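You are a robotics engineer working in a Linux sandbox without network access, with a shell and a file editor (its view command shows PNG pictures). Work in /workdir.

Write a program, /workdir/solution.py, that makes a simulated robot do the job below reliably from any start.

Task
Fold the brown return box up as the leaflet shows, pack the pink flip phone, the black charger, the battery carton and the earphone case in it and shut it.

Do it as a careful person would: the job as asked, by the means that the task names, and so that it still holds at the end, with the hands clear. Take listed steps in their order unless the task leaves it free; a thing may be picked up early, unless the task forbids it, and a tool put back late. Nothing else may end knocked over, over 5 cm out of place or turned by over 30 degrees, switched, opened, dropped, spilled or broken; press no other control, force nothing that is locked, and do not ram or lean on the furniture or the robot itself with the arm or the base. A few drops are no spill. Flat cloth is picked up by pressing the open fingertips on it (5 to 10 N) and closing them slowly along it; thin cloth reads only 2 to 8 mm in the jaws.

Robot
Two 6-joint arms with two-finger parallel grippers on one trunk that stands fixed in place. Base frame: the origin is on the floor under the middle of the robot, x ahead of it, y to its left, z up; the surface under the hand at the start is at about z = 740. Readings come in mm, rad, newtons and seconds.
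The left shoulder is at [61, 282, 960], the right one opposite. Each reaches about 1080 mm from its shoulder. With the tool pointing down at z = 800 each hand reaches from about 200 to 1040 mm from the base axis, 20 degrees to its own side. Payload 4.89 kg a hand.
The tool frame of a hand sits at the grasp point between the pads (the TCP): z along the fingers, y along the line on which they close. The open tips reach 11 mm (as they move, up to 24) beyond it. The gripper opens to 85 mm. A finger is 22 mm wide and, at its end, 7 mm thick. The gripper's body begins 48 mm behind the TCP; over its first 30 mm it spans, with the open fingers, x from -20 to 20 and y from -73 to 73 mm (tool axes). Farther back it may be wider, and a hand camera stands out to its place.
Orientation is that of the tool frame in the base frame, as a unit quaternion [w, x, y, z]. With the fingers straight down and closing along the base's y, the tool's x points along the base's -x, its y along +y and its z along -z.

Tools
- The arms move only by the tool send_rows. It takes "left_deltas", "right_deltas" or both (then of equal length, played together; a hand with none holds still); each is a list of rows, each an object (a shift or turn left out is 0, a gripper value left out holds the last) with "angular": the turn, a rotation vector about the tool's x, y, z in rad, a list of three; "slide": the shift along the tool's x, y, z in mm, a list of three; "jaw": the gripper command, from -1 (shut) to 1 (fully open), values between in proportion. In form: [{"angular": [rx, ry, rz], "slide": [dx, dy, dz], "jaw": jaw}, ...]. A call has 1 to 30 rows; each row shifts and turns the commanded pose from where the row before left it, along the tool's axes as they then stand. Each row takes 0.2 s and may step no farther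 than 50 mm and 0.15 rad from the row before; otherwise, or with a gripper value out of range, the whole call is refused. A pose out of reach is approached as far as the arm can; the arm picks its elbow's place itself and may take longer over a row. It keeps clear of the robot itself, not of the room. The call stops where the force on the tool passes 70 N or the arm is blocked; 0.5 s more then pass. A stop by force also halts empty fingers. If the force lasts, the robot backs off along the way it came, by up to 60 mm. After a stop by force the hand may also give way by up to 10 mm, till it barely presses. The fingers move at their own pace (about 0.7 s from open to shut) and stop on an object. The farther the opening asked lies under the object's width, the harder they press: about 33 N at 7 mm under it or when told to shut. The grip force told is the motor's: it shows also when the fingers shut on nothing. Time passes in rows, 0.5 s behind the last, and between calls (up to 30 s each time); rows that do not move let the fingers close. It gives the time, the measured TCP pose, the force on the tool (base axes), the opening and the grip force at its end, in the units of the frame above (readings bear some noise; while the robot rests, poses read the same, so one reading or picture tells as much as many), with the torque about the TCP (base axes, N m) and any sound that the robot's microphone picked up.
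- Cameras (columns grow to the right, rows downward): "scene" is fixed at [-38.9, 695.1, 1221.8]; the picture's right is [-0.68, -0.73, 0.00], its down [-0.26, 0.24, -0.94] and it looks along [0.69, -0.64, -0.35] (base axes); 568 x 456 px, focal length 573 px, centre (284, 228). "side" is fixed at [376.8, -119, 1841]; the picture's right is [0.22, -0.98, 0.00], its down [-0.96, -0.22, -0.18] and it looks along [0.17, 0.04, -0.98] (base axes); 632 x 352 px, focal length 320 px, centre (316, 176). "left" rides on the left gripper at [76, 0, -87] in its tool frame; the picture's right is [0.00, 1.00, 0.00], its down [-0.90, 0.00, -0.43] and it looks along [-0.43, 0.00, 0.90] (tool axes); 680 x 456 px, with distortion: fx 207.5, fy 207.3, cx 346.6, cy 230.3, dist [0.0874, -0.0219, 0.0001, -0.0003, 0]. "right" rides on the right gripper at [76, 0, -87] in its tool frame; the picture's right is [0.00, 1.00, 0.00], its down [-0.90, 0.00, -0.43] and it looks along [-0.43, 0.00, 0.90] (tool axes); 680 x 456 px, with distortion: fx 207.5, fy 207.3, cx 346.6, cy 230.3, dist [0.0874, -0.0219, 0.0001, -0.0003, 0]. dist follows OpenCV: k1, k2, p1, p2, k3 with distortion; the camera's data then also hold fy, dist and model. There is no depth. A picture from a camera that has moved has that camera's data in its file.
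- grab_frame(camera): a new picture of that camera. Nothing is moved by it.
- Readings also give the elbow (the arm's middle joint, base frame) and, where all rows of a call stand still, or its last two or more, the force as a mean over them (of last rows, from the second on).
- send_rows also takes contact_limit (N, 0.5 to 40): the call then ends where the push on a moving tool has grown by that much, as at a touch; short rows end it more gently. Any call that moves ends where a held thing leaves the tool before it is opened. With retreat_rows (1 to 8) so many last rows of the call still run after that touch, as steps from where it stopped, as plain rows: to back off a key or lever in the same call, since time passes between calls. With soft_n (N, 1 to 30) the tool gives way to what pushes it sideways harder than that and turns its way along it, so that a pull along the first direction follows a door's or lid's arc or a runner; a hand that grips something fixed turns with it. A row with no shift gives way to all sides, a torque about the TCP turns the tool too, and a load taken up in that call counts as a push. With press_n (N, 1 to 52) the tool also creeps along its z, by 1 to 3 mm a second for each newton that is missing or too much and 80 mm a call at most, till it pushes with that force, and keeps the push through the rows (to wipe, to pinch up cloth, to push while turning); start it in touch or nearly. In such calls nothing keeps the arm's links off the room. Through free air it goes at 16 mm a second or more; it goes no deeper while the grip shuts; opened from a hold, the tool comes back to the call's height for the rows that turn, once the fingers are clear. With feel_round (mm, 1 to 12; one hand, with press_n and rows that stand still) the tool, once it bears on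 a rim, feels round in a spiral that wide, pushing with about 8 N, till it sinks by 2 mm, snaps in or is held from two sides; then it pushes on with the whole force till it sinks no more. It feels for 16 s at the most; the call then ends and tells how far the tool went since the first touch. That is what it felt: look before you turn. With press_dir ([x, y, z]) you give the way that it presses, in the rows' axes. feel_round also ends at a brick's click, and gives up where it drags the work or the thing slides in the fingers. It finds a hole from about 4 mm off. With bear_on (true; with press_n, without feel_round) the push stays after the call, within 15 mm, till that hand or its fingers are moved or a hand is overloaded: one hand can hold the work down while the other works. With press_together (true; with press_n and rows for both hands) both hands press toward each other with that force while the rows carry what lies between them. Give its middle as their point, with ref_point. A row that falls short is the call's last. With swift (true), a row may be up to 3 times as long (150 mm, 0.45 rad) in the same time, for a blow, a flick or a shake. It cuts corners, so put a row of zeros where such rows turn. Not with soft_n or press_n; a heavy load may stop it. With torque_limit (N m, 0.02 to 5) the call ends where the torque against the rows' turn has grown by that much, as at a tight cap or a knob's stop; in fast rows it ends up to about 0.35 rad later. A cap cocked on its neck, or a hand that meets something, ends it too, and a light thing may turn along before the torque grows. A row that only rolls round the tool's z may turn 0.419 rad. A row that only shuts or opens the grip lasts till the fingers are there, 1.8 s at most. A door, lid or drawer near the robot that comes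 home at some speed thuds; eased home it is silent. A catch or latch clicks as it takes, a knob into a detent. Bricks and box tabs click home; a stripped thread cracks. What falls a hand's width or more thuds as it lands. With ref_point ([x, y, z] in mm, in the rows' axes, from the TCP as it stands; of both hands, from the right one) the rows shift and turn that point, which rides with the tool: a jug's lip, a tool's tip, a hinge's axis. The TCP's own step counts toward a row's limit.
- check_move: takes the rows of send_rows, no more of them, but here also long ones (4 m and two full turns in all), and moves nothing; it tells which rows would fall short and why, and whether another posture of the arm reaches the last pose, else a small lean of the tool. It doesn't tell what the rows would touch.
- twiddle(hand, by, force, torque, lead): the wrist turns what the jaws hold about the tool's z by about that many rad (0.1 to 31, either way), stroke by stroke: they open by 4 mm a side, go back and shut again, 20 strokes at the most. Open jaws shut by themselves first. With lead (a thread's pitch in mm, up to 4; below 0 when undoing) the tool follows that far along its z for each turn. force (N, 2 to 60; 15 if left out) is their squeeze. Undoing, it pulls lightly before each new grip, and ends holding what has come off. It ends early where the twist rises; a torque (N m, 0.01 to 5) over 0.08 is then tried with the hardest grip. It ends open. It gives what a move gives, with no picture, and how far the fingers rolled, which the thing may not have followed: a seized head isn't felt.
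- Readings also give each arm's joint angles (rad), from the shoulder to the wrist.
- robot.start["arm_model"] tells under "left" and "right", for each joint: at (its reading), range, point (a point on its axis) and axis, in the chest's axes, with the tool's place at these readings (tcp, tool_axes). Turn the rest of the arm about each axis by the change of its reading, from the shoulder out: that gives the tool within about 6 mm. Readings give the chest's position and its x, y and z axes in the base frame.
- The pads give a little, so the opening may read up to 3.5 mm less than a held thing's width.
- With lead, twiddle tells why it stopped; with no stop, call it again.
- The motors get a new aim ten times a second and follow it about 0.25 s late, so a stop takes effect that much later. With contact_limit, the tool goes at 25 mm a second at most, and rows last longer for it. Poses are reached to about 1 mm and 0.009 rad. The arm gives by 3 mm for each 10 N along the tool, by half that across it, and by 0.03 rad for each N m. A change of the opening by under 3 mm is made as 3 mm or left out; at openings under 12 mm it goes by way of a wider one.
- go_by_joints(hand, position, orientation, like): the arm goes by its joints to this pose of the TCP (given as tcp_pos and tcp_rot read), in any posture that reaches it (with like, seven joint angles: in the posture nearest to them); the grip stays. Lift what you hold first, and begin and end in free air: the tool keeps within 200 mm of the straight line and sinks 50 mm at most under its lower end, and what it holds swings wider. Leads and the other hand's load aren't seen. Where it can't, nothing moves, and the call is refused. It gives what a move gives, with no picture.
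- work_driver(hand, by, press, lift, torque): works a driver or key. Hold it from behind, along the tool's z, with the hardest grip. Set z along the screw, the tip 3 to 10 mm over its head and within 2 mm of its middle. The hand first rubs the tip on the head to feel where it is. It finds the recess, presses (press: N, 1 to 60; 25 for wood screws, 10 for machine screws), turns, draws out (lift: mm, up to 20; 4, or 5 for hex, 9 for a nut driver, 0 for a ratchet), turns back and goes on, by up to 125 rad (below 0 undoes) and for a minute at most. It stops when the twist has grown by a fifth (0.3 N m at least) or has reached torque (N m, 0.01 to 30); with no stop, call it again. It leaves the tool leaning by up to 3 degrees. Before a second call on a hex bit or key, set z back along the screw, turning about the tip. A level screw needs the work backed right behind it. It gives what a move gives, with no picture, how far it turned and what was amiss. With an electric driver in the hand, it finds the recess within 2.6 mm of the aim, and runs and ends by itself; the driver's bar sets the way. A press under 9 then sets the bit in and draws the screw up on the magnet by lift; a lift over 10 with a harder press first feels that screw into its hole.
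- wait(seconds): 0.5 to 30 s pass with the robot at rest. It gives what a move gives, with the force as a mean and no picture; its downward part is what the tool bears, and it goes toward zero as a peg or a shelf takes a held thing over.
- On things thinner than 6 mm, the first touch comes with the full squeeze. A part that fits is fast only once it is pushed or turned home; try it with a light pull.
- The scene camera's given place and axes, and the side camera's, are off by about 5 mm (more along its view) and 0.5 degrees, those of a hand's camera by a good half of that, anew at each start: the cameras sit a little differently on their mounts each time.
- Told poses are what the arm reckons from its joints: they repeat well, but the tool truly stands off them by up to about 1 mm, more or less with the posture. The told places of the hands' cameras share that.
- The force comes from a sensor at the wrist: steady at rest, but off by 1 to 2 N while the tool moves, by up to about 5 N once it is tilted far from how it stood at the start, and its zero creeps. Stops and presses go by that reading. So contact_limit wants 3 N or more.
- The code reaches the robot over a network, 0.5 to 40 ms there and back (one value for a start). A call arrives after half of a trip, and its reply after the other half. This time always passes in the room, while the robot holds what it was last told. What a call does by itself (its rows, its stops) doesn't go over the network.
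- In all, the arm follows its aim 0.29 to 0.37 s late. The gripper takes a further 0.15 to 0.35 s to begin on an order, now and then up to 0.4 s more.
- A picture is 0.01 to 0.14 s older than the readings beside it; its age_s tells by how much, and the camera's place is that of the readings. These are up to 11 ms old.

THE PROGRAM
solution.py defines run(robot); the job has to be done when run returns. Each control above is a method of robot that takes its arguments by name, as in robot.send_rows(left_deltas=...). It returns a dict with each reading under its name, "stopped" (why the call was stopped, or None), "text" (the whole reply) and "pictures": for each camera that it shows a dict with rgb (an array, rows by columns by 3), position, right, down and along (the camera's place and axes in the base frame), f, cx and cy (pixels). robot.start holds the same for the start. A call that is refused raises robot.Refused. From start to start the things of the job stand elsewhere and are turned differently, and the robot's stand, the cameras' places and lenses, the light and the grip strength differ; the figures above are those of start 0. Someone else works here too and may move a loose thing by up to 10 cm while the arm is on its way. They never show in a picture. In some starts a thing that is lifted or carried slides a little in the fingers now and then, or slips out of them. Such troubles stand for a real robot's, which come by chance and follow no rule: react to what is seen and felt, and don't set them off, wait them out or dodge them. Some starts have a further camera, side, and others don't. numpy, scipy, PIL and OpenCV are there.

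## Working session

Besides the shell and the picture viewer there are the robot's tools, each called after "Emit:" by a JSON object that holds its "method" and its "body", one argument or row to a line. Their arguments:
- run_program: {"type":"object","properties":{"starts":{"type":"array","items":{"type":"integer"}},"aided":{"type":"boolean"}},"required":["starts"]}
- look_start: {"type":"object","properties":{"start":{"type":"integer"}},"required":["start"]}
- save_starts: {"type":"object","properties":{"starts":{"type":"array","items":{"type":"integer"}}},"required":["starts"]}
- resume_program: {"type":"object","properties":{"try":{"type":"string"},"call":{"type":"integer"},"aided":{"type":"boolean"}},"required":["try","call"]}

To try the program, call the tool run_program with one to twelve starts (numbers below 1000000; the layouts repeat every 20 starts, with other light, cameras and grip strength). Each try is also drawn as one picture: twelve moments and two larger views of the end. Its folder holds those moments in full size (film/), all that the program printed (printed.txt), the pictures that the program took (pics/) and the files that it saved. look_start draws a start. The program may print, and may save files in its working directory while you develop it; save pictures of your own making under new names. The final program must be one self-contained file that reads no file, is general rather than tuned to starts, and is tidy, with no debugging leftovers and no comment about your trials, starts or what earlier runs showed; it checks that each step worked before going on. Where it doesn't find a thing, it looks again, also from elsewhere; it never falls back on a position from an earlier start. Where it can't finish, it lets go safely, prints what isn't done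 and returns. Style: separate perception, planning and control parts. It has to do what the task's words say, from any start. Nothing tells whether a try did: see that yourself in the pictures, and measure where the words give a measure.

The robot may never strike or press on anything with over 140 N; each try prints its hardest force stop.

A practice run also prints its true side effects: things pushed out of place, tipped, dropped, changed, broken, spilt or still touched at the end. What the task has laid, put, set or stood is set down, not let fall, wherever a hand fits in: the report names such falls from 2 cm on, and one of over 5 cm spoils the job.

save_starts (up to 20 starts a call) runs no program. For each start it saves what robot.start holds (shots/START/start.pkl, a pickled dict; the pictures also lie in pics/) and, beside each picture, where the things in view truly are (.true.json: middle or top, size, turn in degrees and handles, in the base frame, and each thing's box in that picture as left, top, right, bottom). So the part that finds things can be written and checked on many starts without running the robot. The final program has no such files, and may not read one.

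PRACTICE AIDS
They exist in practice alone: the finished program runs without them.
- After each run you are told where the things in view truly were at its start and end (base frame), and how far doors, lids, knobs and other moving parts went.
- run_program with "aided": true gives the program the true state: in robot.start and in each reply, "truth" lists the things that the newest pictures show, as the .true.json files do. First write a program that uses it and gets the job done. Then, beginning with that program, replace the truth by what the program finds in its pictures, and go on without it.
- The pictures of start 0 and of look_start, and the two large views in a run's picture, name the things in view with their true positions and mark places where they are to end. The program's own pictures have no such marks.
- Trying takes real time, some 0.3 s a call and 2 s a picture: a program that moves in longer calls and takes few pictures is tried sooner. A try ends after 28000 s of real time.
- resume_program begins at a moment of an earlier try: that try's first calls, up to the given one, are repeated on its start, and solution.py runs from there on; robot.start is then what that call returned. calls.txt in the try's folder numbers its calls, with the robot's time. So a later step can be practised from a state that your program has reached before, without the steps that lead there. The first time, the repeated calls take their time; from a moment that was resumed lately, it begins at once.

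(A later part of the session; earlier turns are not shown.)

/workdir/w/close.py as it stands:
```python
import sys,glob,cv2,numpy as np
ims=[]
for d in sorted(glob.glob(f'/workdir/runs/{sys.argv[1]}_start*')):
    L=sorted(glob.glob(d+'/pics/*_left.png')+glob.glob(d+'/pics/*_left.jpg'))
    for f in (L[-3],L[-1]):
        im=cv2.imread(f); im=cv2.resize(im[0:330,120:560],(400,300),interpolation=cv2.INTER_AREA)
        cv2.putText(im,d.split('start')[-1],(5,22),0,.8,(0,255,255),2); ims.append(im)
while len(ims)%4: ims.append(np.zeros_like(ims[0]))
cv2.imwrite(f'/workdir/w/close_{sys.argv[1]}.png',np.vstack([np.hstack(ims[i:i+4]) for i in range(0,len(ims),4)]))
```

View /workdir/w/close_046.png

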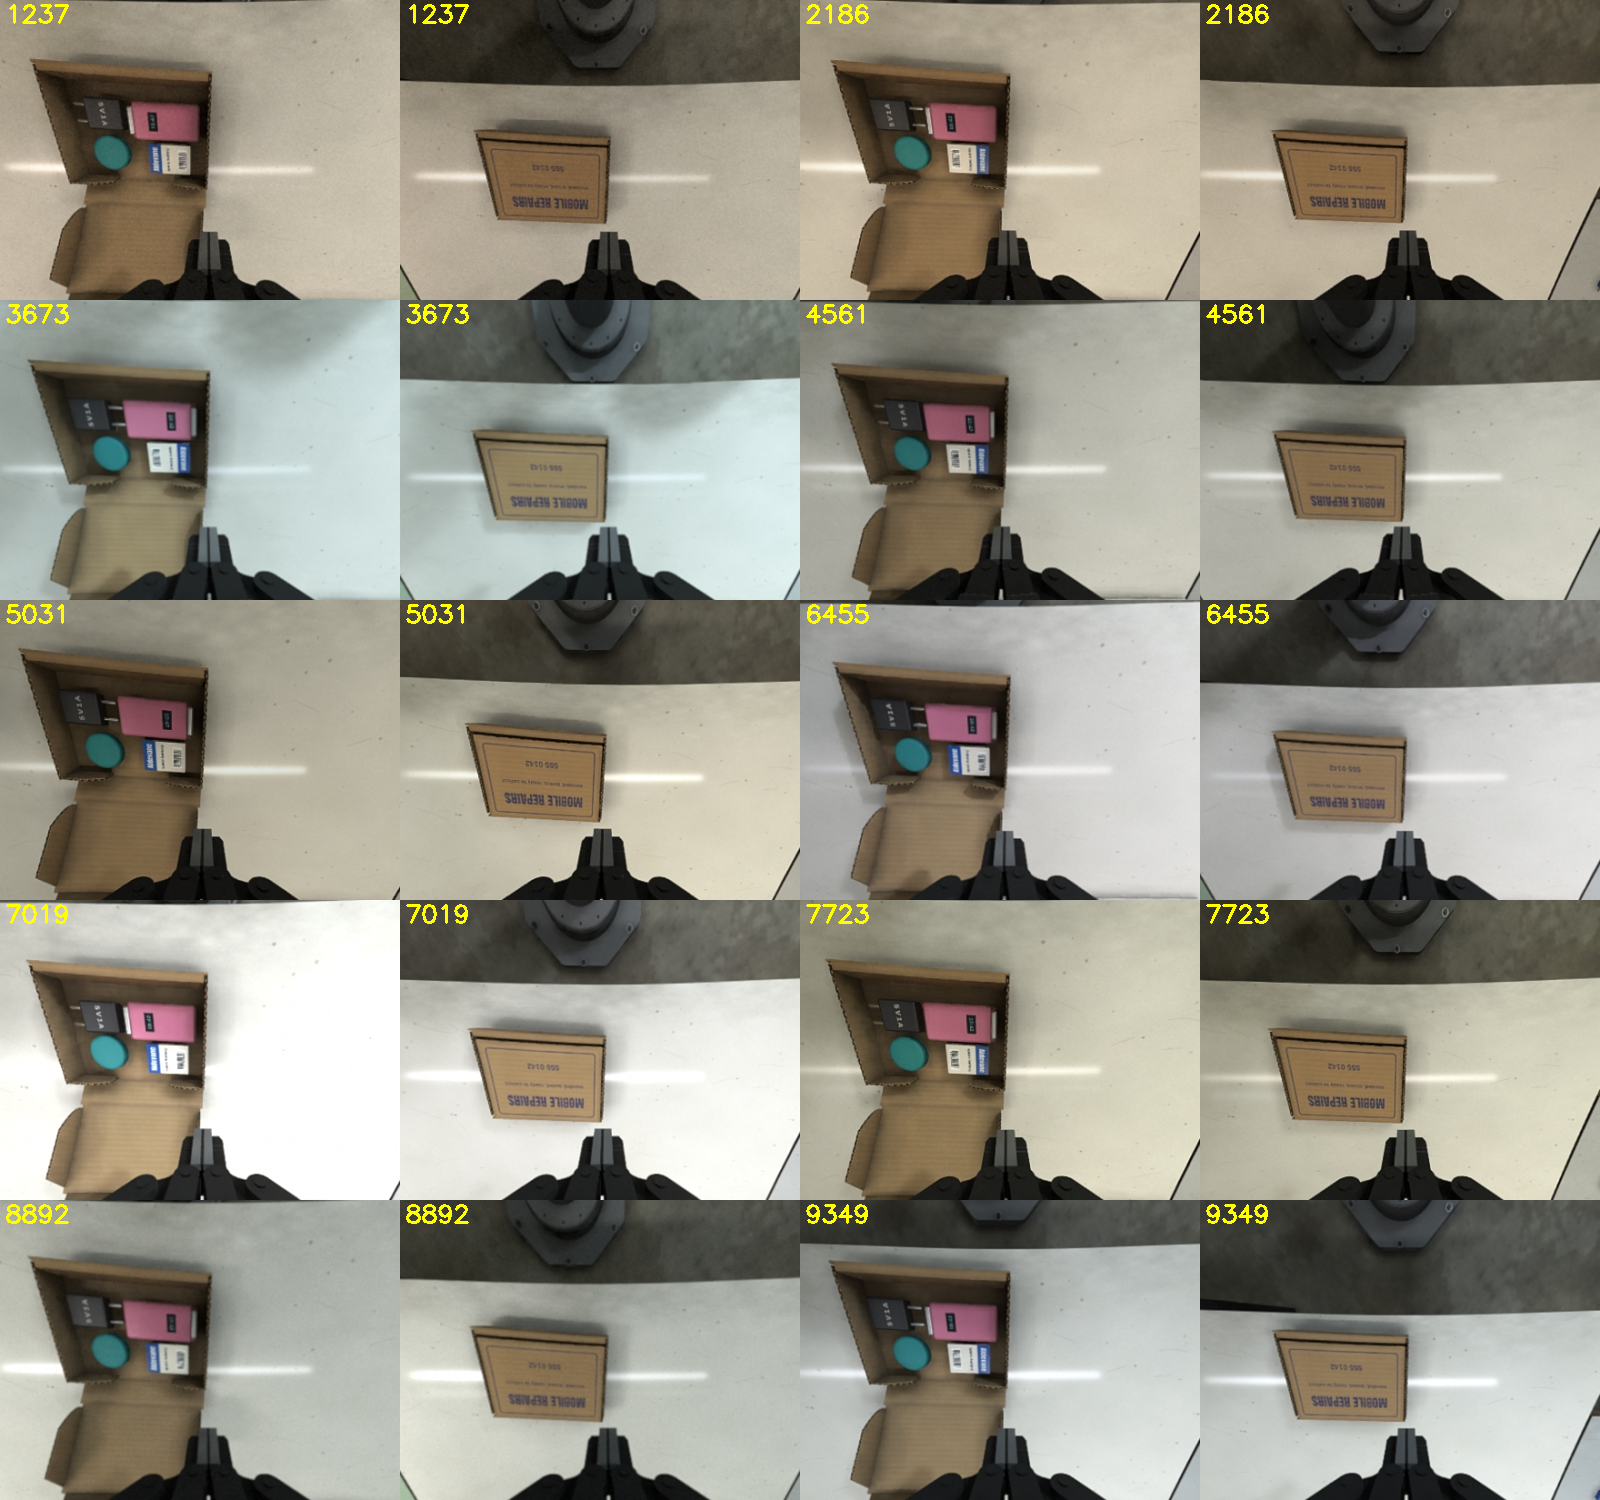

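Emit:
{"method": "run_program", "body": {
  "starts": [5120,8642,3904,6785,2447,9528,4170,7354,1976,6238]
}}

```text
start 5120: the program ran to its end; ended at 680 s after 413 calls; force stops 0; side effects: none; picture: runs/047_start5120/film.png
truly, at the start (base frame, mm): brown return box middle [544.0, -22.0, 741.0], turned -87.0 degrees; pink flip phone middle [618.0, 161.0, 749.0], turned -96.0 degrees; brown return box inside top [546.0, -22.0, 743.0], turned -87.0 degrees; black charger middle [689.0, 243.0, 751.0], turned 116.0 degrees; battery carton middle [734.0, -253.0, 748.0], turned 64.0 degrees; earphone case middle [453.0, -247.0, 750.0], turned 161.0 degrees; brown return box left back ear middle [627.0, 94.0, 741.0], turned to 0.0 degrees (shut 90.0, open 0.0); brown return box left lid wing middle [713.0, 88.0, 741.0], turned to 0.0 degrees (shut 90.0, open 0.0); brown return box left side middle [539.0, 91.0, 741.0], turned to 0.0 degrees (shut 90.0, open 0.0); brown return box right back ear middle [636.0, -131.0, 741.0], turned to 0.0 degrees (shut 90.0, open 0.0); leaflet middle [929.0, 235.0, 873.0], turned -86.0 degrees; brown return box right lid wing middle [722.0, -118.0, 741.0], turned to 0.0 degrees (shut 90.0, open 0.0); brown return box left front ear middle [449.0, 87.0, 741.0], turned to -0.0 degrees (shut 90.0, open 0.0); brown return box back wall middle [632.0, -18.0, 741.0], turned to -0.0 degrees (shut 90.0, open 0.0); brown return box lid middle [715.0, -15.0, 741.0], turned to -0.0 degrees (shut 90.0, open 0.0); brown return box right side middle [549.0, -135.0, 741.0], turned to 0.0 degrees (shut 90.0, open 0.0)
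truly, at the end (base frame, mm): brown return box middle [505.0, -22.0, 741.0], turned -92.0 degrees; pink flip phone middle [489.0, 9.0, 752.0], turned 178.0 degrees; brown return box inside top [507.0, -23.0, 743.0], turned -92.0 degrees; black charger middle [482.0, -72.0, 754.0], turned -2.0 degrees; battery carton middle [537.0, 14.0, 751.0], turned -2.0 degrees; earphone case middle [530.0, -65.0, 753.0], turned 129.0 degrees; blue charging lead middle [656.0, 585.0, 742.0]; ferrite rod middle [584.0, -685.0, 754.0], turned -90.0 degrees; blue pin plug middle [750.0, 559.0, 744.0], turned -90.0 degrees; brown return box right side middle [502.0, -114.0, 763.0], turned to 89.5 degrees (shut 90.0, open 0.0); brown return box right lid wing middle [507.0, -110.0, 767.0], turned to 89.6 degrees (shut 90.0, open 0.0); square speaker middle [711.0, -679.0, 777.0], turned -90.0 degrees; yellow charging lead middle [656.0, 695.0, 742.0]; blue wide plug middle [746.0, 611.0, 744.0], turned -90.0 degrees; brown return box right front ear middle [440.0, -85.0, 763.0], turned to 89.5 degrees (shut 90.0, open 0.0); brown return box right back ear middle [566.0, -92.0, 763.0], turned to 89.3 degrees (shut 90.0, open 0.0)
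truly, parts that move: brown return box left back ear turns from 90 (shut) to 0 (open) degrees: 0 at the start, -53 to 168.8 on the way, 89.3 at the end; brown return box left lid wing turns from 90 (shut) to 0 (open) degrees: 0 at the start, 0 to 155.1 on the way, 89.1 at the end; brown return box left side turns from 90 (shut) to 0 (open) degrees: 0 at the start, 0 to 153.1 on the way, 89.6 at the end; brown return box right back ear turns from 90 (shut) to 0 (open) degrees: 0 at the start, -53.4 to 168.6 on the way, 89.3 at the end; brown return box right lid wing turns from 90 (shut) to 0 (open) degrees: 0 at the start, 0 to 156.1 on the way, 89.6 at the end; brown return box left front ear turns from 90 (shut) to 0 (open) degrees: -0 at the start, -53 to 168.7 on the way, 89.5 at the end; brown return box back wall turns from 90 (shut) to 0 (open) degrees: -0 at the start, -0.1 to 90.6 on the way, 87.1 at the end; brown return box lid turns from 90 (shut) to 0 (open) degrees: -0 at the start, -2 to 94.1 on the way, 94.1 at the end
The box is folded, packed and shut.

start 8642: the program ran to its end; ended at 672 s after 422 calls; force stops 0; side effects: none; picture: runs/047_start8642/film.png
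truly, at the start (base frame, mm): brown return box middle [643.0, -77.0, 741.0], turned -105.0 degrees; pink flip phone middle [764.0, 265.0, 749.0], turned 132.0 degrees; brown return box inside top [644.0, -78.0, 743.0], turned -105.0 degrees; black charger middle [699.0, 158.0, 751.0], turned 164.0 degrees; battery carton middle [586.0, -261.0, 748.0], turned 131.0 degrees; earphone case middle [667.0, -282.0, 750.0], turned -67.0 degrees; brown return box right back ear middle [697.0, -209.0, 741.0], turned to 0.0 degrees (shut 90.0, open 0.0); brown return box right lid wing middle [783.0, -222.0, 741.0], turned to 0.0 degrees (shut 90.0, open 0.0); brown return box right side middle [613.0, -187.0, 741.0], turned to 0.0 degrees (shut 90.0, open 0.0); brown return box left front ear middle [585.0, 55.0, 741.0], turned to -0.0 degrees (shut 90.0, open 0.0); brown return box lid middle [808.0, -122.0, 741.0], turned to -0.0 degrees (shut 90.0, open 0.0); brown return box back wall middle [728.0, -101.0, 741.0], turned to -0.0 degrees (shut 90.0, open 0.0); brown return box right front ear middle [526.0, -163.0, 741.0], turned to -0.0 degrees (shut 90.0, open 0.0); brown return box left side middle [672.0, 32.0, 741.0], turned to 0.0 degrees (shut 90.0, open 0.0); brown return box lid flap middle [884.0, -143.0, 741.0], turned to 0.0 degrees (shut 90.0, open 0.0); brown return box inner wall middle [510.0, -41.0, 741.0], turned to 0.0 degrees (shut 90.0, open 0.0)
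truly, at the end (base frame, mm): brown return box middle [556.0, -66.0, 741.0], turned -93.0 degrees; pink flip phone middle [541.0, -34.0, 752.0], turned -3.0 degrees; brown return box inside top [558.0, -66.0, 743.0], turned -93.0 degrees; black charger middle [533.0, -114.0, 754.0], turned 178.0 degrees; battery carton middle [590.0, -29.0, 751.0], turned 177.0 degrees; earphone case middle [580.0, -110.0, 753.0], turned -84.0 degrees; blue charging lead middle [706.0, 535.0, 742.0]; brown return box right side middle [552.0, -158.0, 763.0], turned to 89.4 degrees (shut 90.0, open 0.0); brown return box right lid wing middle [557.0, -154.0, 768.0], turned to 87.8 degrees (shut 90.0, open 0.0); brown return box right front ear middle [490.0, -128.0, 763.0], turned to 89.5 degrees (shut 90.0, open 0.0); brown return box right back ear middle [617.0, -136.0, 763.0], turned to 89.3 degrees (shut 90.0, open 0.0); yellow charging lead middle [706.0, 645.0, 742.0]; blue pin plug middle [800.0, 509.0, 744.0], turned -90.0 degrees; ferrite rod middle [634.0, -735.0, 754.0], turned -90.0 degrees; brown return box wall top middle [493.0, -64.0, 784.0], turned to 90.8 degrees (shut 90.0, open 0.0); blue wide plug middle [796.0, 561.0, 744.0], turned -90.0 degrees
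truly, parts that move: brown return box right back ear turns from 90 (shut) to 0 (open) degrees: 0 at the start, -55.8 to 169.4 on the way, 89.3 at the end; brown return box right lid wing turns from 90 (shut) to 0 (open) degrees: 0 at the start, 0 to 153.8 on the way, 87.8 at the end; brown return box right side turns from 90 (shut) to 0 (open) degrees: 0 at the start, 0 to 153.9 on the way, 89.4 at the end; brown return box left front ear turns from 90 (shut) to 0 (open) degrees: -0 at the start, -54.6 to 169.5 on the way, 89.5 at the end; brown return box lid turns from 90 (shut) to 0 (open) degrees: -0 at the start, -1.8 to 93.3 on the way, 93.3 at the end; brown return box back wall turns from 90 (shut) to 0 (open) degrees: -0 at the start, -0.3 to 90.6 on the way, 87 at the end; brown return box right front ear turns from 90 (shut) to 0 (open) degrees: -0 at the start, -55.9 to 169.7 on the way, 89.5 at the end; brown return box left side turns from 90 (shut) to 0 (open) degrees: 0 at the start, 0 to 153.4 on the way, 89.4 at the end
The box is folded, packed and shut.

start 3904: the program ran to its end; ended at 701 s after 430 calls; force stops 0; side effects: none; picture: runs/047_start3904/film.png
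truly, at the start (base frame, mm): brown return box middle [573.0, 24.0, 741.0], turned -96.0 degrees; pink flip phone middle [640.0, 222.0, 749.0], turned -145.0 degrees; brown return box inside top [574.0, 24.0, 743.0], turned -96.0 degrees; black charger middle [512.0, 358.0, 751.0], turned -141.0 degrees; battery carton middle [521.0, -263.0, 748.0], turned 43.0 degrees; earphone case middle [741.0, -177.0, 750.0], turned -84.0 degrees; brown return box right side middle [560.0, -89.0, 741.0], turned to 0.0 degrees (shut 90.0, open 0.0); brown return box right front ear middle [471.0, -79.0, 741.0], turned to -0.0 degrees (shut 90.0, open 0.0); brown return box right back ear middle [648.0, -98.0, 741.0], turned to 0.0 degrees (shut 90.0, open 0.0); brown return box left side middle [585.0, 136.0, 741.0], turned to 0.0 degrees (shut 90.0, open 0.0); brown return box left front ear middle [495.0, 146.0, 741.0], turned to -0.0 degrees (shut 90.0, open 0.0); brown return box left back ear middle [672.0, 127.0, 741.0], turned to 0.0 degrees (shut 90.0, open 0.0); brown return box front wall middle [485.0, 33.0, 741.0], turned to -0.0 degrees (shut 90.0, open 0.0); brown return box back wall middle [660.0, 14.0, 741.0], turned to -0.0 degrees (shut 90.0, open 0.0); brown return box wall top middle [460.0, 36.0, 741.0], turned to -0.0 degrees (shut 90.0, open 0.0); brown return box right lid wing middle [735.0, -97.0, 741.0], turned to 0.0 degrees (shut 90.0, open 0.0)
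truly, at the end (base frame, mm): brown return box middle [505.0, 28.0, 741.0], turned -92.0 degrees; pink flip phone middle [489.0, 60.0, 752.0], turned 178.0 degrees; brown return box inside top [507.0, 28.0, 743.0], turned -92.0 degrees; black charger middle [482.0, -22.0, 754.0], turned 178.0 degrees; battery carton middle [536.0, 64.0, 751.0], turned -1.0 degrees; earphone case middle [530.0, -15.0, 753.0], turned -116.0 degrees; ferrite rod middle [584.0, -635.0, 754.0], turned -90.0 degrees; blue charging lead middle [656.0, 635.0, 742.0]; square speaker middle [711.0, -629.0, 777.0], turned -90.0 degrees; brown return box left side middle [508.0, 119.0, 763.0], turned to 89.2 degrees (shut 90.0, open 0.0); brown return box left lid wing middle [512.0, 115.0, 768.0], turned to 88.5 degrees (shut 90.0, open 0.0); blue pin plug middle [750.0, 609.0, 744.0], turned -90.0 degrees; brown return box left front ear middle [444.0, 94.0, 763.0], turned to 89.5 degrees (shut 90.0, open 0.0); radio parts board middle [620.0, -727.0, 757.0], turned -90.0 degrees; brown return box left back ear middle [571.0, 93.0, 763.0], turned to 89.3 degrees (shut 90.0, open 0.0); amplifier board middle [704.0, -713.0, 783.0], turned -90.0 degrees
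truly, parts that move: brown return box right side turns from 90 (shut) to 0 (open) degrees: 0 at the start, 0 to 150.9 on the way, 89.2 at the end; brown return box right front ear turns from 90 (shut) to 0 (open) degrees: -0 at the start, -46.7 to 169.1 on the way, 89.5 at the end; brown return box right back ear turns from 90 (shut) to 0 (open) degrees: 0 at the start, -46.6 to 168.7 on the way, 89.3 at the end; brown return box left side turns from 90 (shut) to 0 (open) degrees: 0 at the start, 0 to 152.3 on the way, 89.2 at the end; brown return box left front ear turns from 90 (shut) to 0 (open) degrees: -0 at the start, -50.8 to 169 on the way, 89.5 at the end; brown return box left back ear turns from 90 (shut) to 0 (open) degrees: 0 at the start, -50.7 to 168.7 on the way, 89.3 at the end; brown return box front wall turns from 90 (shut) to 0 (open) degrees: -0 at the start, -0 to 90.7 on the way, 89.3 at the end; brown return box back wall turns from 90 (shut) to 0 (open) degrees: -0 at the start, -0.2 to 90.6 on the way, 87 at the end
The box is folded, packed and shut.

start 6785: the program ran to its end; ended at 677 s after 423 calls; force stops 0; side effects: none; picture: runs/047_start6785/film.png
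truly, at the start (base frame, mm): brown return box middle [597.0, 1.0, 741.0], turned -104.0 degrees; pink flip phone middle [461.0, 195.0, 749.0], turned 25.0 degrees; brown return box inside top [599.0, 1.0, 743.0], turned -104.0 degrees; black charger middle [729.0, 247.0, 751.0], turned 93.0 degrees; battery carton middle [575.0, -186.0, 748.0], turned -7.0 degrees; earphone case middle [562.0, -277.0, 750.0], turned -102.0 degrees; brown return box right lid wing middle [740.0, -141.0, 741.0], turned to 0.0 degrees (shut 90.0, open 0.0); brown return box left side middle [625.0, 111.0, 741.0], turned to 0.0 degrees (shut 90.0, open 0.0); brown return box left front ear middle [537.0, 133.0, 741.0], turned to -0.0 degrees (shut 90.0, open 0.0); brown return box right back ear middle [654.0, -130.0, 741.0], turned to 0.0 degrees (shut 90.0, open 0.0); brown return box left back ear middle [709.0, 89.0, 741.0], turned to 0.0 degrees (shut 90.0, open 0.0); brown return box front wall middle [511.0, 23.0, 741.0], turned to -0.0 degrees (shut 90.0, open 0.0); brown return box right side middle [569.0, -108.0, 741.0], turned to 0.0 degrees (shut 90.0, open 0.0); brown return box wall top middle [487.0, 29.0, 741.0], turned to -0.0 degrees (shut 90.0, open 0.0); brown return box lid middle [763.0, -41.0, 741.0], turned to -0.0 degrees (shut 90.0, open 0.0); brown return box lid flap middle [839.0, -60.0, 741.0], turned to 0.0 degrees (shut 90.0, open 0.0)
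truly, at the end (base frame, mm): brown return box middle [505.0, 6.0, 741.0], turned -92.0 degrees; pink flip phone middle [490.0, 38.0, 752.0], turned -2.0 degrees; brown return box inside top [506.0, 6.0, 743.0], turned -92.0 degrees; black charger middle [482.0, -42.0, 754.0], turned -2.0 degrees; battery carton middle [537.0, 42.0, 751.0], turned -2.0 degrees; earphone case middle [529.0, -36.0, 753.0], turned -120.0 degrees; blue charging lead middle [656.0, 586.0, 742.0]; ferrite rod middle [584.0, -685.0, 754.0], turned -90.0 degrees; blue pin plug middle [750.0, 559.0, 744.0], turned -90.0 degrees; square speaker middle [712.0, -679.0, 777.0], turned -90.0 degrees; brown return box left side middle [508.0, 98.0, 763.0], turned to 89.2 degrees (shut 90.0, open 0.0); yellow charging lead middle [656.0, 695.0, 742.0]; brown return box left lid wing middle [513.0, 93.0, 768.0], turned to 88.5 degrees (shut 90.0, open 0.0); blue wide plug middle [746.0, 611.0, 744.0], turned -90.0 degrees; brown return box right side middle [501.0, -86.0, 763.0], turned to 89.2 degrees (shut 90.0, open 0.0); brown return box right lid wing middle [506.0, -81.0, 768.0], turned to 89.0 degrees (shut 90.0, open 0.0)
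truly, parts that move: brown return box right lid wing turns from 90 (shut) to 0 (open) degrees: 0 at the start, 0 to 154.8 on the way, 89 at the end; brown return box left side turns from 90 (shut) to 0 (open) degrees: 0 at the start, 0 to 151.7 on the way, 89.2 at the end; brown return box left front ear turns from 90 (shut) to 0 (open) degrees: -0 at the start, -49 to 169.8 on the way, 89.5 at the end; brown return box right back ear turns from 90 (shut) to 0 (open) degrees: 0 at the start, -47.9 to 171.7 on the way, 89.3 at the end; brown return box left back ear turns from 90 (shut) to 0 (open) degrees: 0 at the start, -48.9 to 169.5 on the way, 89.3 at the end; brown return box front wall turns from 90 (shut) to 0 (open) degrees: -0 at the start, -0 to 90.7 on the way, 89.3 at the end; brown return box right side turns from 90 (shut) to 0 (open) degrees: 0 at the start, 0 to 151.5 on the way, 89.2 at the end; brown return box wall top turns from 90 (shut) to 0 (open) degrees: -0 at the start, -0.6 to 98.3 on the way, 89.8 at the end
The box is folded, packed and shut.

start 2447: the program ran to its end; ended at 686 s after 413 calls; force stops 0; side effects: none; picture: runs/047_start2447/film.png
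truly, at the start (base frame, mm): brown return box middle [483.0, 20.0, 741.0], turned -103.0 degrees; pink flip phone middle [528.0, 238.0, 749.0], turned -12.0 degrees; brown return box inside top [484.0, 20.0, 743.0], turned -103.0 degrees; black charger middle [732.0, 280.0, 751.0], turned 31.0 degrees; battery carton middle [540.0, -180.0, 748.0], turned -65.0 degrees; earphone case middle [557.0, -273.0, 750.0], turned 143.0 degrees; brown return box right back ear middle [542.0, -110.0, 741.0], turned to 0.0 degrees (shut 90.0, open 0.0); brown return box right side middle [457.0, -90.0, 741.0], turned to 0.0 degrees (shut 90.0, open 0.0); brown return box right lid wing middle [629.0, -120.0, 741.0], turned to 0.0 degrees (shut 90.0, open 0.0); brown return box back wall middle [569.0, 0.0, 741.0], turned to -0.0 degrees (shut 90.0, open 0.0); brown return box right front ear middle [369.0, -69.0, 741.0], turned to -0.0 degrees (shut 90.0, open 0.0); brown return box lid middle [650.0, -19.0, 741.0], turned to -0.0 degrees (shut 90.0, open 0.0); leaflet middle [894.0, 301.0, 873.0], turned -90.0 degrees; brown return box left side middle [509.0, 130.0, 741.0], turned to 0.0 degrees (shut 90.0, open 0.0); brown return box left back ear middle [594.0, 110.0, 741.0], turned to 0.0 degrees (shut 90.0, open 0.0); brown return box lid flap middle [726.0, -37.0, 741.0], turned to 0.0 degrees (shut 90.0, open 0.0)
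truly, at the end (base frame, mm): brown return box middle [457.0, 22.0, 741.0], turned -92.0 degrees; pink flip phone middle [441.0, 54.0, 752.0], turned -2.0 degrees; brown return box inside top [458.0, 22.0, 743.0], turned -92.0 degrees; black charger middle [436.0, -27.0, 754.0], turned -2.0 degrees; battery carton middle [487.0, 60.0, 751.0], turned 178.0 degrees; ferrite rod middle [534.0, -635.0, 754.0], turned -90.0 degrees; square speaker middle [661.0, -629.0, 777.0], turned -90.0 degrees; blue charging lead middle [606.0, 635.0, 742.0]; blue pin plug middle [700.0, 609.0, 744.0], turned -90.0 degrees; brown return box left side middle [460.0, 114.0, 763.0], turned to 89.9 degrees (shut 90.0, open 0.0); brown return box left lid wing middle [465.0, 110.0, 767.0], turned to 87.9 degrees (shut 90.0, open 0.0); amplifier board middle [654.0, -713.0, 783.0], turned -90.0 degrees; radio parts board middle [570.0, -727.0, 757.0], turned -90.0 degrees; blue wide plug middle [696.0, 661.0, 744.0], turned -90.0 degrees; brown return box left back ear middle [523.0, 87.0, 763.0], turned to 89.3 degrees (shut 90.0, open 0.0); brown return box left front ear middle [396.0, 89.0, 763.0], turned to 89.5 degrees (shut 90.0, open 0.0)
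truly, parts that move: brown return box right back ear turns from 90 (shut) to 0 (open) degrees: 0 at the start, -52.5 to 169.1 on the way, 89.3 at the end; brown return box right side turns from 90 (shut) to 0 (open) degrees: 0 at the start, 0 to 152.9 on the way, 90 at the end; brown return box right lid wing turns from 90 (shut) to 0 (open) degrees: 0 at the start, 0 to 154.4 on the way, 89.2 at the end; brown return box back wall turns from 90 (shut) to 0 (open) degrees: -0 at the start, -0.2 to 90.6 on the way, 87.1 at the end; brown return box right front ear turns from 90 (shut) to 0 (open) degrees: -0 at the start, -52.6 to 170.1 on the way, 89.5 at the end; brown return box lid turns from 90 (shut) to 0 (open) degrees: -0 at the start, -1.9 to 94 on the way, 94 at the end; brown return box left side turns from 90 (shut) to 0 (open) degrees: 0 at the start, 0 to 151.1 on the way, 89.9 at the end; brown return box left back ear turns from 90 (shut) to 0 (open) degrees: 0 at the start, -46.9 to 170 on the way, 89.3 at the end
The box is folded, packed and shut.

start 9528: the program ran to its end; ended at 755 s after 479 calls; force stops 0; side effects: none; picture: runs/047_start9528/film.png
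truly, at the start (base frame, mm): brown return box middle [541.0, 76.0, 741.0], turned -106.0 degrees; pink flip phone middle [443.0, 295.0, 749.0], turned 162.0 degrees; brown return box inside top [542.0, 76.0, 743.0], turned -106.0 degrees; black charger middle [745.0, 216.0, 751.0], turned 93.0 degrees; battery carton middle [403.0, -82.0, 748.0], turned 103.0 degrees; earphone case middle [555.0, -210.0, 750.0], turned -93.0 degrees; brown return box right back ear middle [594.0, -56.0, 741.0], turned to 0.0 degrees (shut 90.0, open 0.0); brown return box right lid wing middle [680.0, -70.0, 741.0], turned to 0.0 degrees (shut 90.0, open 0.0); brown return box right side middle [510.0, -33.0, 741.0], turned to 0.0 degrees (shut 90.0, open 0.0); brown return box left side middle [571.0, 185.0, 741.0], turned to 0.0 degrees (shut 90.0, open 0.0); brown return box left front ear middle [484.0, 209.0, 741.0], turned to -0.0 degrees (shut 90.0, open 0.0); brown return box left back ear middle [656.0, 161.0, 741.0], turned to 0.0 degrees (shut 90.0, open 0.0); brown return box right front ear middle [423.0, -8.0, 741.0], turned to -0.0 degrees (shut 90.0, open 0.0); brown return box front wall middle [456.0, 100.0, 741.0], turned to -0.0 degrees (shut 90.0, open 0.0); brown return box back wall middle [625.0, 52.0, 741.0], turned to -0.0 degrees (shut 90.0, open 0.0); brown return box wall top middle [432.0, 107.0, 741.0], turned to -0.0 degrees (shut 90.0, open 0.0)
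truly, at the end (base frame, mm): brown return box middle [452.0, 77.0, 741.0], turned -92.0 degrees; pink flip phone middle [435.0, 108.0, 752.0], turned -2.0 degrees; brown return box inside top [454.0, 77.0, 743.0], turned -92.0 degrees; black charger middle [429.0, 29.0, 754.0], turned -2.0 degrees; battery carton middle [484.0, 114.0, 751.0], turned -2.0 degrees; earphone case middle [477.0, 34.0, 753.0], turned -124.0 degrees; ferrite rod middle [534.0, -585.0, 754.0], turned -90.0 degrees; square speaker middle [661.0, -579.0, 777.0], turned -90.0 degrees; brown return box left side middle [455.0, 168.0, 763.0], turned to 89.7 degrees (shut 90.0, open 0.0); brown return box left lid wing middle [459.0, 164.0, 768.0], turned to 89.7 degrees (shut 90.0, open 0.0); amplifier board middle [654.0, -663.0, 783.0], turned -90.0 degrees; radio parts board middle [570.0, -677.0, 757.0], turned -90.0 degrees; brown return box left back ear middle [518.0, 142.0, 763.0], turned to 89.3 degrees (shut 90.0, open 0.0); brown return box left front ear middle [391.0, 143.0, 763.0], turned to 89.5 degrees (shut 90.0, open 0.0); blue charging lead middle [606.0, 685.0, 742.0]; blue pin plug middle [700.0, 659.0, 744.0], turned -90.0 degrees
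truly, parts that move: brown return box right back ear turns from 90 (shut) to 0 (open) degrees: 0 at the start, -50.5 to 169.3 on the way, 89.3 at the end; brown return box right lid wing turns from 90 (shut) to 0 (open) degrees: 0 at the start, 0 to 155.4 on the way, 87.8 at the end; brown return box right side turns from 90 (shut) to 0 (open) degrees: 0 at the start, 0 to 152.3 on the way, 89.5 at the end; brown return box left side turns from 90 (shut) to 0 (open) degrees: 0 at the start, 0 to 154.7 on the way, 89.7 at the end; brown return box left front ear turns from 90 (shut) to 0 (open) degrees: -0 at the start, -59.3 to 169.3 on the way, 89.5 at the end; brown return box left back ear turns from 90 (shut) to 0 (open) degrees: 0 at the start, -59.2 to 168.1 on the way, 89.3 at the end; brown return box right front ear turns from 90 (shut) to 0 (open) degrees: -0 at the start, -50.6 to 170.2 on the way, 89.5 at the end; brown return box front wall turns from 90 (shut) to 0 (open) degrees: -0 at the start, -0 to 90.7 on the way, 89.3 at the end
pack the battery carton: the battery carton is not in the fingers
pack the battery carton: stopped in row 13 (right hand): the held thing left the tool; the commanded pose is now the measured one
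The box is folded, packed and shut.

start 4170: the program ran to its end; ended at 701 s after 437 calls; force stops 0; side effects: none; picture: runs/047_start4170/film.png
truly, at the start (base frame, mm): brown return box middle [665.0, -103.0, 741.0], turned -113.0 degrees; pink flip phone middle [802.0, 153.0, 749.0], turned -56.0 degrees; brown return box inside top [666.0, -103.0, 743.0], turned -113.0 degrees; black charger middle [607.0, 115.0, 751.0], turned 163.0 degrees; battery carton middle [469.0, -249.0, 748.0], turned 173.0 degrees; earphone case middle [579.0, -288.0, 750.0], turned 46.0 degrees; brown return box left front ear middle [625.0, 36.0, 741.0], turned to -0.0 degrees (shut 90.0, open 0.0); brown return box inner wall middle [538.0, -50.0, 741.0], turned to 0.0 degrees (shut 90.0, open 0.0); brown return box wall top middle [560.0, -59.0, 741.0], turned to -0.0 degrees (shut 90.0, open 0.0); brown return box front wall middle [583.0, -69.0, 741.0], turned to -0.0 degrees (shut 90.0, open 0.0); brown return box left side middle [708.0, 2.0, 741.0], turned to 0.0 degrees (shut 90.0, open 0.0); brown return box right side middle [621.0, -207.0, 741.0], turned to 0.0 degrees (shut 90.0, open 0.0); brown return box right back ear middle [702.0, -241.0, 741.0], turned to 0.0 degrees (shut 90.0, open 0.0); brown return box right front ear middle [538.0, -172.0, 741.0], turned to -0.0 degrees (shut 90.0, open 0.0); brown return box left back ear middle [789.0, -32.0, 741.0], turned to 0.0 degrees (shut 90.0, open 0.0); brown return box right lid wing middle [785.0, -265.0, 741.0], turned to 0.0 degrees (shut 90.0, open 0.0)
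truly, at the end (base frame, mm): brown return box middle [558.0, -67.0, 741.0], turned -92.0 degrees; pink flip phone middle [543.0, -33.0, 752.0], turned 178.0 degrees; brown return box inside top [559.0, -67.0, 743.0], turned -92.0 degrees; black charger middle [534.0, -116.0, 754.0], turned 178.0 degrees; battery carton middle [589.0, -31.0, 751.0], turned 178.0 degrees; earphone case middle [581.0, -110.0, 753.0], turned 29.0 degrees; blue charging lead middle [706.0, 536.0, 742.0]; brown return box right side middle [555.0, -159.0, 763.0], turned to 89.2 degrees (shut 90.0, open 0.0); brown return box right lid wing middle [559.0, -155.0, 768.0], turned to 88.5 degrees (shut 90.0, open 0.0); brown return box right front ear middle [492.0, -130.0, 763.0], turned to 89.5 degrees (shut 90.0, open 0.0); brown return box right back ear middle [619.0, -137.0, 763.0], turned to 89.3 degrees (shut 90.0, open 0.0); yellow charging lead middle [706.0, 645.0, 742.0]; blue pin plug middle [800.0, 509.0, 744.0], turned -90.0 degrees; ferrite rod middle [634.0, -735.0, 754.0], turned -90.0 degrees; brown return box wall top middle [494.0, -65.0, 785.0], turned to 89.8 degrees (shut 90.0, open 0.0); blue wide plug middle [796.0, 561.0, 744.0], turned -90.0 degrees
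truly, parts that move: brown return box left front ear turns from 90 (shut) to 0 (open) degrees: -0 at the start, -55.6 to 169 on the way, 89.5 at the end; brown return box inner wall turns from 90 (shut) to 0 (open) degrees: 0 at the start, -1.4 to 108.7 on the way, 89.3 at the end; brown return box wall top turns from 90 (shut) to 0 (open) degrees: -0 at the start, -0.7 to 98.5 on the way, 89.8 at the end; brown return box front wall turns from 90 (shut) to 0 (open) degrees: -0 at the start, -0 to 90.7 on the way, 89.3 at the end; brown return box left side turns from 90 (shut) to 0 (open) degrees: 0 at the start, 0 to 153.6 on the way, 89.2 at the end; brown return box right side turns from 90 (shut) to 0 (open) degrees: 0 at the start, 0 to 152.2 on the way, 89.2 at the end; brown return box right back ear turns from 90 (shut) to 0 (open) degrees: 0 at the start, -50 to 169.1 on the way, 89.3 at the end; brown return box right front ear turns from 90 (shut) to 0 (open) degrees: -0 at the start, -50 to 168.7 on the way, 89.5 at the end
The box is folded, packed and shut.

start 7354: the program ran to its end; ended at 755 s after 458 calls; force stops 0; side effects: none; picture: runs/047_start7354/film.png
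truly, at the start (base frame, mm): brown return box middle [597.0, 68.0, 741.0], turned 127.0 degrees; pink flip phone middle [603.0, 283.0, 749.0], turned -178.0 degrees; brown return box inside top [596.0, 67.0, 743.0], turned 127.0 degrees; black charger middle [830.0, 92.0, 751.0], turned 113.0 degrees; battery carton middle [618.0, -201.0, 748.0], turned 89.0 degrees; earphone case middle [858.0, -187.0, 750.0], turned -17.0 degrees; brown return box left lid wing middle [519.0, -118.0, 741.0], turned to 0.0 degrees (shut 90.0, open 0.0); brown return box left back ear middle [595.0, -74.0, 741.0], turned to 0.0 degrees (shut 90.0, open 0.0); brown return box right front ear middle [602.0, 213.0, 741.0], turned to -0.0 degrees (shut 90.0, open 0.0); brown return box left side middle [665.0, -22.0, 741.0], turned to 0.0 degrees (shut 90.0, open 0.0); brown return box lid middle [460.0, -34.0, 741.0], turned to -0.0 degrees (shut 90.0, open 0.0); brown return box lid flap middle [397.0, -81.0, 741.0], turned to -0.0 degrees (shut 90.0, open 0.0); brown return box right side middle [530.0, 159.0, 741.0], turned to 0.0 degrees (shut 90.0, open 0.0); brown return box back wall middle [527.0, 16.0, 741.0], turned to -0.0 degrees (shut 90.0, open 0.0); brown return box inner wall middle [708.0, 151.0, 741.0], turned to -0.0 degrees (shut 90.0, open 0.0); brown return box wall top middle [688.0, 136.0, 741.0], turned to -0.0 degrees (shut 90.0, open 0.0)
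truly, at the end (base frame, mm): brown return box middle [554.0, 66.0, 741.0], turned -93.0 degrees; pink flip phone middle [538.0, 99.0, 752.0], turned 177.0 degrees; brown return box inside top [556.0, 66.0, 743.0], turned -93.0 degrees; black charger middle [529.0, 18.0, 754.0], turned -2.0 degrees; battery carton middle [586.0, 102.0, 751.0], turned -3.0 degrees; earphone case middle [578.0, 22.0, 753.0], turned -49.0 degrees; brown return box left side middle [558.0, 158.0, 763.0], turned to 89.2 degrees (shut 90.0, open 0.0); brown return box left lid wing middle [563.0, 153.0, 768.0], turned to 89.1 degrees (shut 90.0, open 0.0); blue charging lead middle [706.0, 585.0, 742.0]; brown return box left front ear middle [494.0, 134.0, 763.0], turned to 89.5 degrees (shut 90.0, open 0.0); ferrite rod middle [634.0, -685.0, 754.0], turned -90.0 degrees; brown return box left back ear middle [621.0, 130.0, 763.0], turned to 89.3 degrees (shut 90.0, open 0.0); brown return box wall top middle [490.0, 69.0, 785.0], turned to 89.6 degrees (shut 90.0, open 0.0); blue pin plug middle [800.0, 559.0, 744.0], turned -90.0 degrees; brown return box lid flap middle [499.0, 69.0, 766.0], turned to 86.0 degrees (shut 90.0, open 0.0); brown return box lid middle [561.0, 66.0, 784.0], turned to 93.4 degrees (shut 90.0, open 0.0)
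truly, parts that move: brown return box left lid wing turns from 90 (shut) to 0 (open) degrees: 0 at the start, 0 to 155.1 on the way, 89.1 at the end; brown return box left back ear turns from 90 (shut) to 0 (open) degrees: 0 at the start, -53.4 to 168.2 on the way, 89.3 at the end; brown return box right front ear turns from 90 (shut) to 0 (open) degrees: -0 at the start, -33.1 to 169.1 on the way, 89.5 at the end; brown return box left side turns from 90 (shut) to 0 (open) degrees: 0 at the start, 0 to 152.9 on the way, 89.2 at the end; brown return box lid turns from 90 (shut) to 0 (open) degrees: -0 at the start, -2 to 93.4 on the way, 93.4 at the end; brown return box lid flap turns from 90 (shut) to 0 (open) degrees: -0 at the start, -0 to 98.8 on the way, 86 at the end; brown return box right side turns from 90 (shut) to 0 (open) degrees: 0 at the start, 0 to 147.7 on the way, 89.2 at the end; brown return box back wall turns from 90 (shut) to 0 (open) degrees: -0 at the start, -0.2 to 90.6 on the way, 87 at the end
pack the pink flip phone: the pink flip phone is not in the fingers
pack the battery carton: the pictures do not show it done
The box is folded, packed and shut.

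start 1976: the program ran to its end; ended at 708 s after 438 calls; force stops 0; side effects: none; picture: runs/047_start1976/film.png
truly, at the start (base frame, mm): brown return box middle [612.0, 42.0, 741.0], turned -145.0 degrees; pink flip phone middle [463.0, 335.0, 749.0], turned -178.0 degrees; brown return box inside top [613.0, 41.0, 743.0], turned -145.0 degrees; black charger middle [632.0, 309.0, 751.0], turned -10.0 degrees; battery carton middle [420.0, -152.0, 748.0], turned 139.0 degrees; earphone case middle [528.0, -170.0, 750.0], turned -76.0 degrees; brown return box inner wall middle [533.0, 155.0, 741.0], turned to 0.0 degrees (shut 90.0, open 0.0); brown return box left front ear middle [652.0, 181.0, 741.0], turned to -0.0 degrees (shut 90.0, open 0.0); brown return box wall top middle [547.0, 135.0, 741.0], turned to -0.0 degrees (shut 90.0, open 0.0); brown return box right lid wing middle [628.0, -159.0, 741.0], turned to 0.0 degrees (shut 90.0, open 0.0); brown return box right back ear middle [570.0, -94.0, 741.0], turned to 0.0 degrees (shut 90.0, open 0.0); brown return box front wall middle [561.0, 115.0, 741.0], turned to -0.0 degrees (shut 90.0, open 0.0); brown return box right side middle [519.0, -23.0, 741.0], turned to 0.0 degrees (shut 90.0, open 0.0); brown return box lid middle [710.0, -98.0, 741.0], turned to -0.0 degrees (shut 90.0, open 0.0); brown return box back wall middle [663.0, -30.0, 741.0], turned to -0.0 degrees (shut 90.0, open 0.0); brown return box left side middle [704.0, 107.0, 741.0], turned to 0.0 degrees (shut 90.0, open 0.0)
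truly, at the end (base frame, mm): brown return box middle [505.0, 43.0, 741.0], turned -92.0 degrees; pink flip phone middle [489.0, 76.0, 752.0], turned 179.0 degrees; brown return box inside top [506.0, 43.0, 743.0], turned -92.0 degrees; black charger middle [485.0, -6.0, 754.0], turned -2.0 degrees; battery carton middle [536.0, 79.0, 751.0], turned 179.0 degrees; earphone case middle [529.0, 0.0, 753.0], turned -92.0 degrees; ferrite rod middle [584.0, -635.0, 754.0], turned -90.0 degrees; blue charging lead middle [656.0, 635.0, 742.0]; square speaker middle [711.0, -629.0, 777.0], turned -90.0 degrees; brown return box left side middle [507.0, 135.0, 763.0], turned to 90.0 degrees (shut 90.0, open 0.0); brown return box left lid wing middle [512.0, 130.0, 767.0], turned to 89.2 degrees (shut 90.0, open 0.0); brown return box left front ear middle [443.0, 109.0, 763.0], turned to 89.5 degrees (shut 90.0, open 0.0); brown return box left back ear middle [570.0, 108.0, 763.0], turned to 89.3 degrees (shut 90.0, open 0.0); blue pin plug middle [750.0, 609.0, 744.0], turned -90.0 degrees; radio parts board middle [620.0, -727.0, 757.0], turned -90.0 degrees; amplifier board middle [704.0, -713.0, 783.0], turned -90.0 degrees
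truly, parts that move: brown return box inner wall turns from 90 (shut) to 0 (open) degrees: 0 at the start, -1.7 to 109.3 on the way, 87.1 at the end; brown return box left front ear turns from 90 (shut) to 0 (open) degrees: -0 at the start, -62.9 to 169.7 on the way, 89.5 at the end; brown return box wall top turns from 90 (shut) to 0 (open) degrees: -0 at the start, -1.1 to 98.5 on the way, 91.9 at the end; brown return box right lid wing turns from 90 (shut) to 0 (open) degrees: 0 at the start, 0 to 154 on the way, 88.5 at the end; brown return box right back ear turns from 90 (shut) to 0 (open) degrees: 0 at the start, -52 to 169.5 on the way, 89.3 at the end; brown return box front wall turns from 90 (shut) to 0 (open) degrees: -0 at the start, -0 to 90.7 on the way, 89.3 at the end; brown return box right side turns from 90 (shut) to 0 (open) degrees: 0 at the start, 0 to 152.5 on the way, 89.5 at the end; brown return box lid turns from 90 (shut) to 0 (open) degrees: -0 at the start, -2 to 94.5 on the way, 94.5 at the end
pack the pink flip phone: stopped in row 6 (left hand): the held thing left the tool; the commanded pose is now the measured one
The box is folded, packed and shut.

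start 6238: the program ran to its end; ended at 646 s after 385 calls; force stops 0; side effects: none; picture: runs/047_start6238/film.png
truly, at the start (base frame, mm): brown return box middle [497.0, -149.0, 741.0], turned -74.0 degrees; pink flip phone middle [432.0, 180.0, 749.0], turned -72.0 degrees; brown return box inside top [498.0, -149.0, 743.0], turned -74.0 degrees; black charger middle [561.0, 164.0, 751.0], turned 78.0 degrees; battery carton middle [675.0, -352.0, 748.0], turned -161.0 degrees; earphone case middle [512.0, -346.0, 750.0], turned 100.0 degrees; brown return box right front ear middle [442.0, -283.0, 741.0], turned to -0.0 degrees (shut 90.0, open 0.0); brown return box right side middle [528.0, -258.0, 741.0], turned to 0.0 degrees (shut 90.0, open 0.0); brown return box left back ear middle [549.0, -16.0, 741.0], turned to 0.0 degrees (shut 90.0, open 0.0); brown return box left lid wing middle [635.0, -2.0, 741.0], turned to 0.0 degrees (shut 90.0, open 0.0); brown return box right back ear middle [612.0, -233.0, 741.0], turned to 0.0 degrees (shut 90.0, open 0.0); brown return box left side middle [465.0, -41.0, 741.0], turned to 0.0 degrees (shut 90.0, open 0.0); brown return box front wall middle [412.0, -174.0, 741.0], turned to -0.0 degrees (shut 90.0, open 0.0); brown return box wall top middle [388.0, -181.0, 741.0], turned to -0.0 degrees (shut 90.0, open 0.0); brown return box inner wall middle [365.0, -188.0, 741.0], turned to 0.0 degrees (shut 90.0, open 0.0); brown return box left front ear middle [378.0, -66.0, 741.0], turned to -0.0 degrees (shut 90.0, open 0.0)
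truly, at the end (base frame, mm): brown return box middle [457.0, -68.0, 741.0], turned -91.0 degrees; pink flip phone middle [440.0, -34.0, 752.0], turned 179.0 degrees; brown return box inside top [458.0, -68.0, 743.0], turned -91.0 degrees; black charger middle [435.0, -117.0, 754.0], turned -1.0 degrees; battery carton middle [486.0, -30.0, 751.0], turned 179.0 degrees; earphone case middle [481.0, -110.0, 753.0], turned 84.0 degrees; blue charging lead middle [606.0, 486.0, 742.0]; yellow charging lead middle [606.0, 595.0, 742.0]; blue pin plug middle [700.0, 459.0, 744.0], turned -90.0 degrees; blue wide plug middle [696.0, 511.0, 744.0], turned -90.0 degrees; brown return box right side middle [455.0, -159.0, 763.0], turned to 90.1 degrees (shut 90.0, open 0.0); brown return box right lid wing middle [460.0, -155.0, 767.0], turned to 89.5 degrees (shut 90.0, open 0.0); yellow pin plug middle [700.0, 569.0, 744.0], turned -90.0 degrees; brown return box right back ear middle [519.0, -136.0, 763.0], turned to 89.3 degrees (shut 90.0, open 0.0); yellow wide plug middle [696.0, 621.0, 744.0], turned -90.0 degrees; brown return box right front ear middle [392.0, -131.0, 763.0], turned to 89.5 degrees (shut 90.0, open 0.0)
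truly, parts that move: brown return box right front ear turns from 90 (shut) to 0 (open) degrees: -0 at the start, -56.3 to 169.1 on the way, 89.5 at the end; brown return box right side turns from 90 (shut) to 0 (open) degrees: 0 at the start, 0 to 153.7 on the way, 90.1 at the end; brown return box left back ear turns from 90 (shut) to 0 (open) degrees: 0 at the start, -51.5 to 168.7 on the way, 89.3 at the end; brown return box left lid wing turns from 90 (shut) to 0 (open) degrees: 0 at the start, 0 to 154.7 on the way, 89.4 at the end; brown return box right back ear turns from 90 (shut) to 0 (open) degrees: 0 at the start, -56.3 to 168.4 on the way, 89.3 at the end; brown return box left side turns from 90 (shut) to 0 (open) degrees: 0 at the start, 0 to 152.6 on the way, 90.1 at the end; brown return box front wall turns from 90 (shut) to 0 (open) degrees: -0 at the start, -0 to 90.7 on the way, 89.3 at the end; brown return box wall top turns from 90 (shut) to 0 (open) degrees: -0 at the start, -0.9 to 98.5 on the way, 89.8 at the end
The box is folded, packed and shut.
```

```bash
cd /workdir && python3 w/close.py 047 && python3 - <<'EOF'
import cv2
im=cv2.imread('/workdir/w/close_047.png'); cv2.imwrite('/workdir/w/close_047.png',cv2.resize(im,None,fx=.8,fy=.8,interpolation=cv2.INTER_AREA))
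EOF
for s in 9528 7354 1976; do echo "-- $s"; grep -nE 'left the tool|heard|thud' runs/047_start$s/calls.txt | tail -4 | cut -c1-170; ls runs/047_start$s/pics | grep png | tail -42 | sed 's/.png//; s/eft//; s/ight//' | tr '\n' ' '; echo; done; tail -3 runs/047_start9528/calls.txt | cut -c1-200
```

```text
-- 9528
331_l 332_r 337_l 338_r 359_l 360_r 365_l 366_r 383_l 384_r 388_l 391_l 397_l 405_l 406_r 409_l 412_l 418_l 426_l 427_r 430_r 433_r 439_l 440_r 443_r 447_r 454_l 455_r 458_r 461_r 466_r 474_l 475_r 478_r 481_r 486_r 493_l 494_r 500_l 501_r 529_l 530_r 
-- 7354
304_l 305_r 324_l 325_r 330_l 331_r 352_l 353_r 358_l 359_r 376_l 377_r 381_l 384_l 390_l 391_r 394_l 397_l 403_l 410_l 411_r 414_l 417_l 424_l 431_l 432_r 435_r 439_r 445_r 452_l 453_r 455_l 456_r 459_r 463_r 468_r 475_l 476_r 481_l 482_r 507_l 508_r 
-- 1976
282_r 287_l 288_r 308_l 309_r 314_l 315_r 329_l 330_r 335_l 336_r 353_l 354_r 358_l 361_l 368_l 369_r 372_l 376_l 381_l 388_l 389_r 392_l 396_l 401_l 408_l 409_r 413_r 416_r 418_r 425_r 433_l 434_r 437_r 440_r 445_r 452_l 453_r 459_l 460_r 485_l 486_r 
477 752.0 s grab_frame
478 752.0 s grab_frame
479 755.3 s send_rows
```

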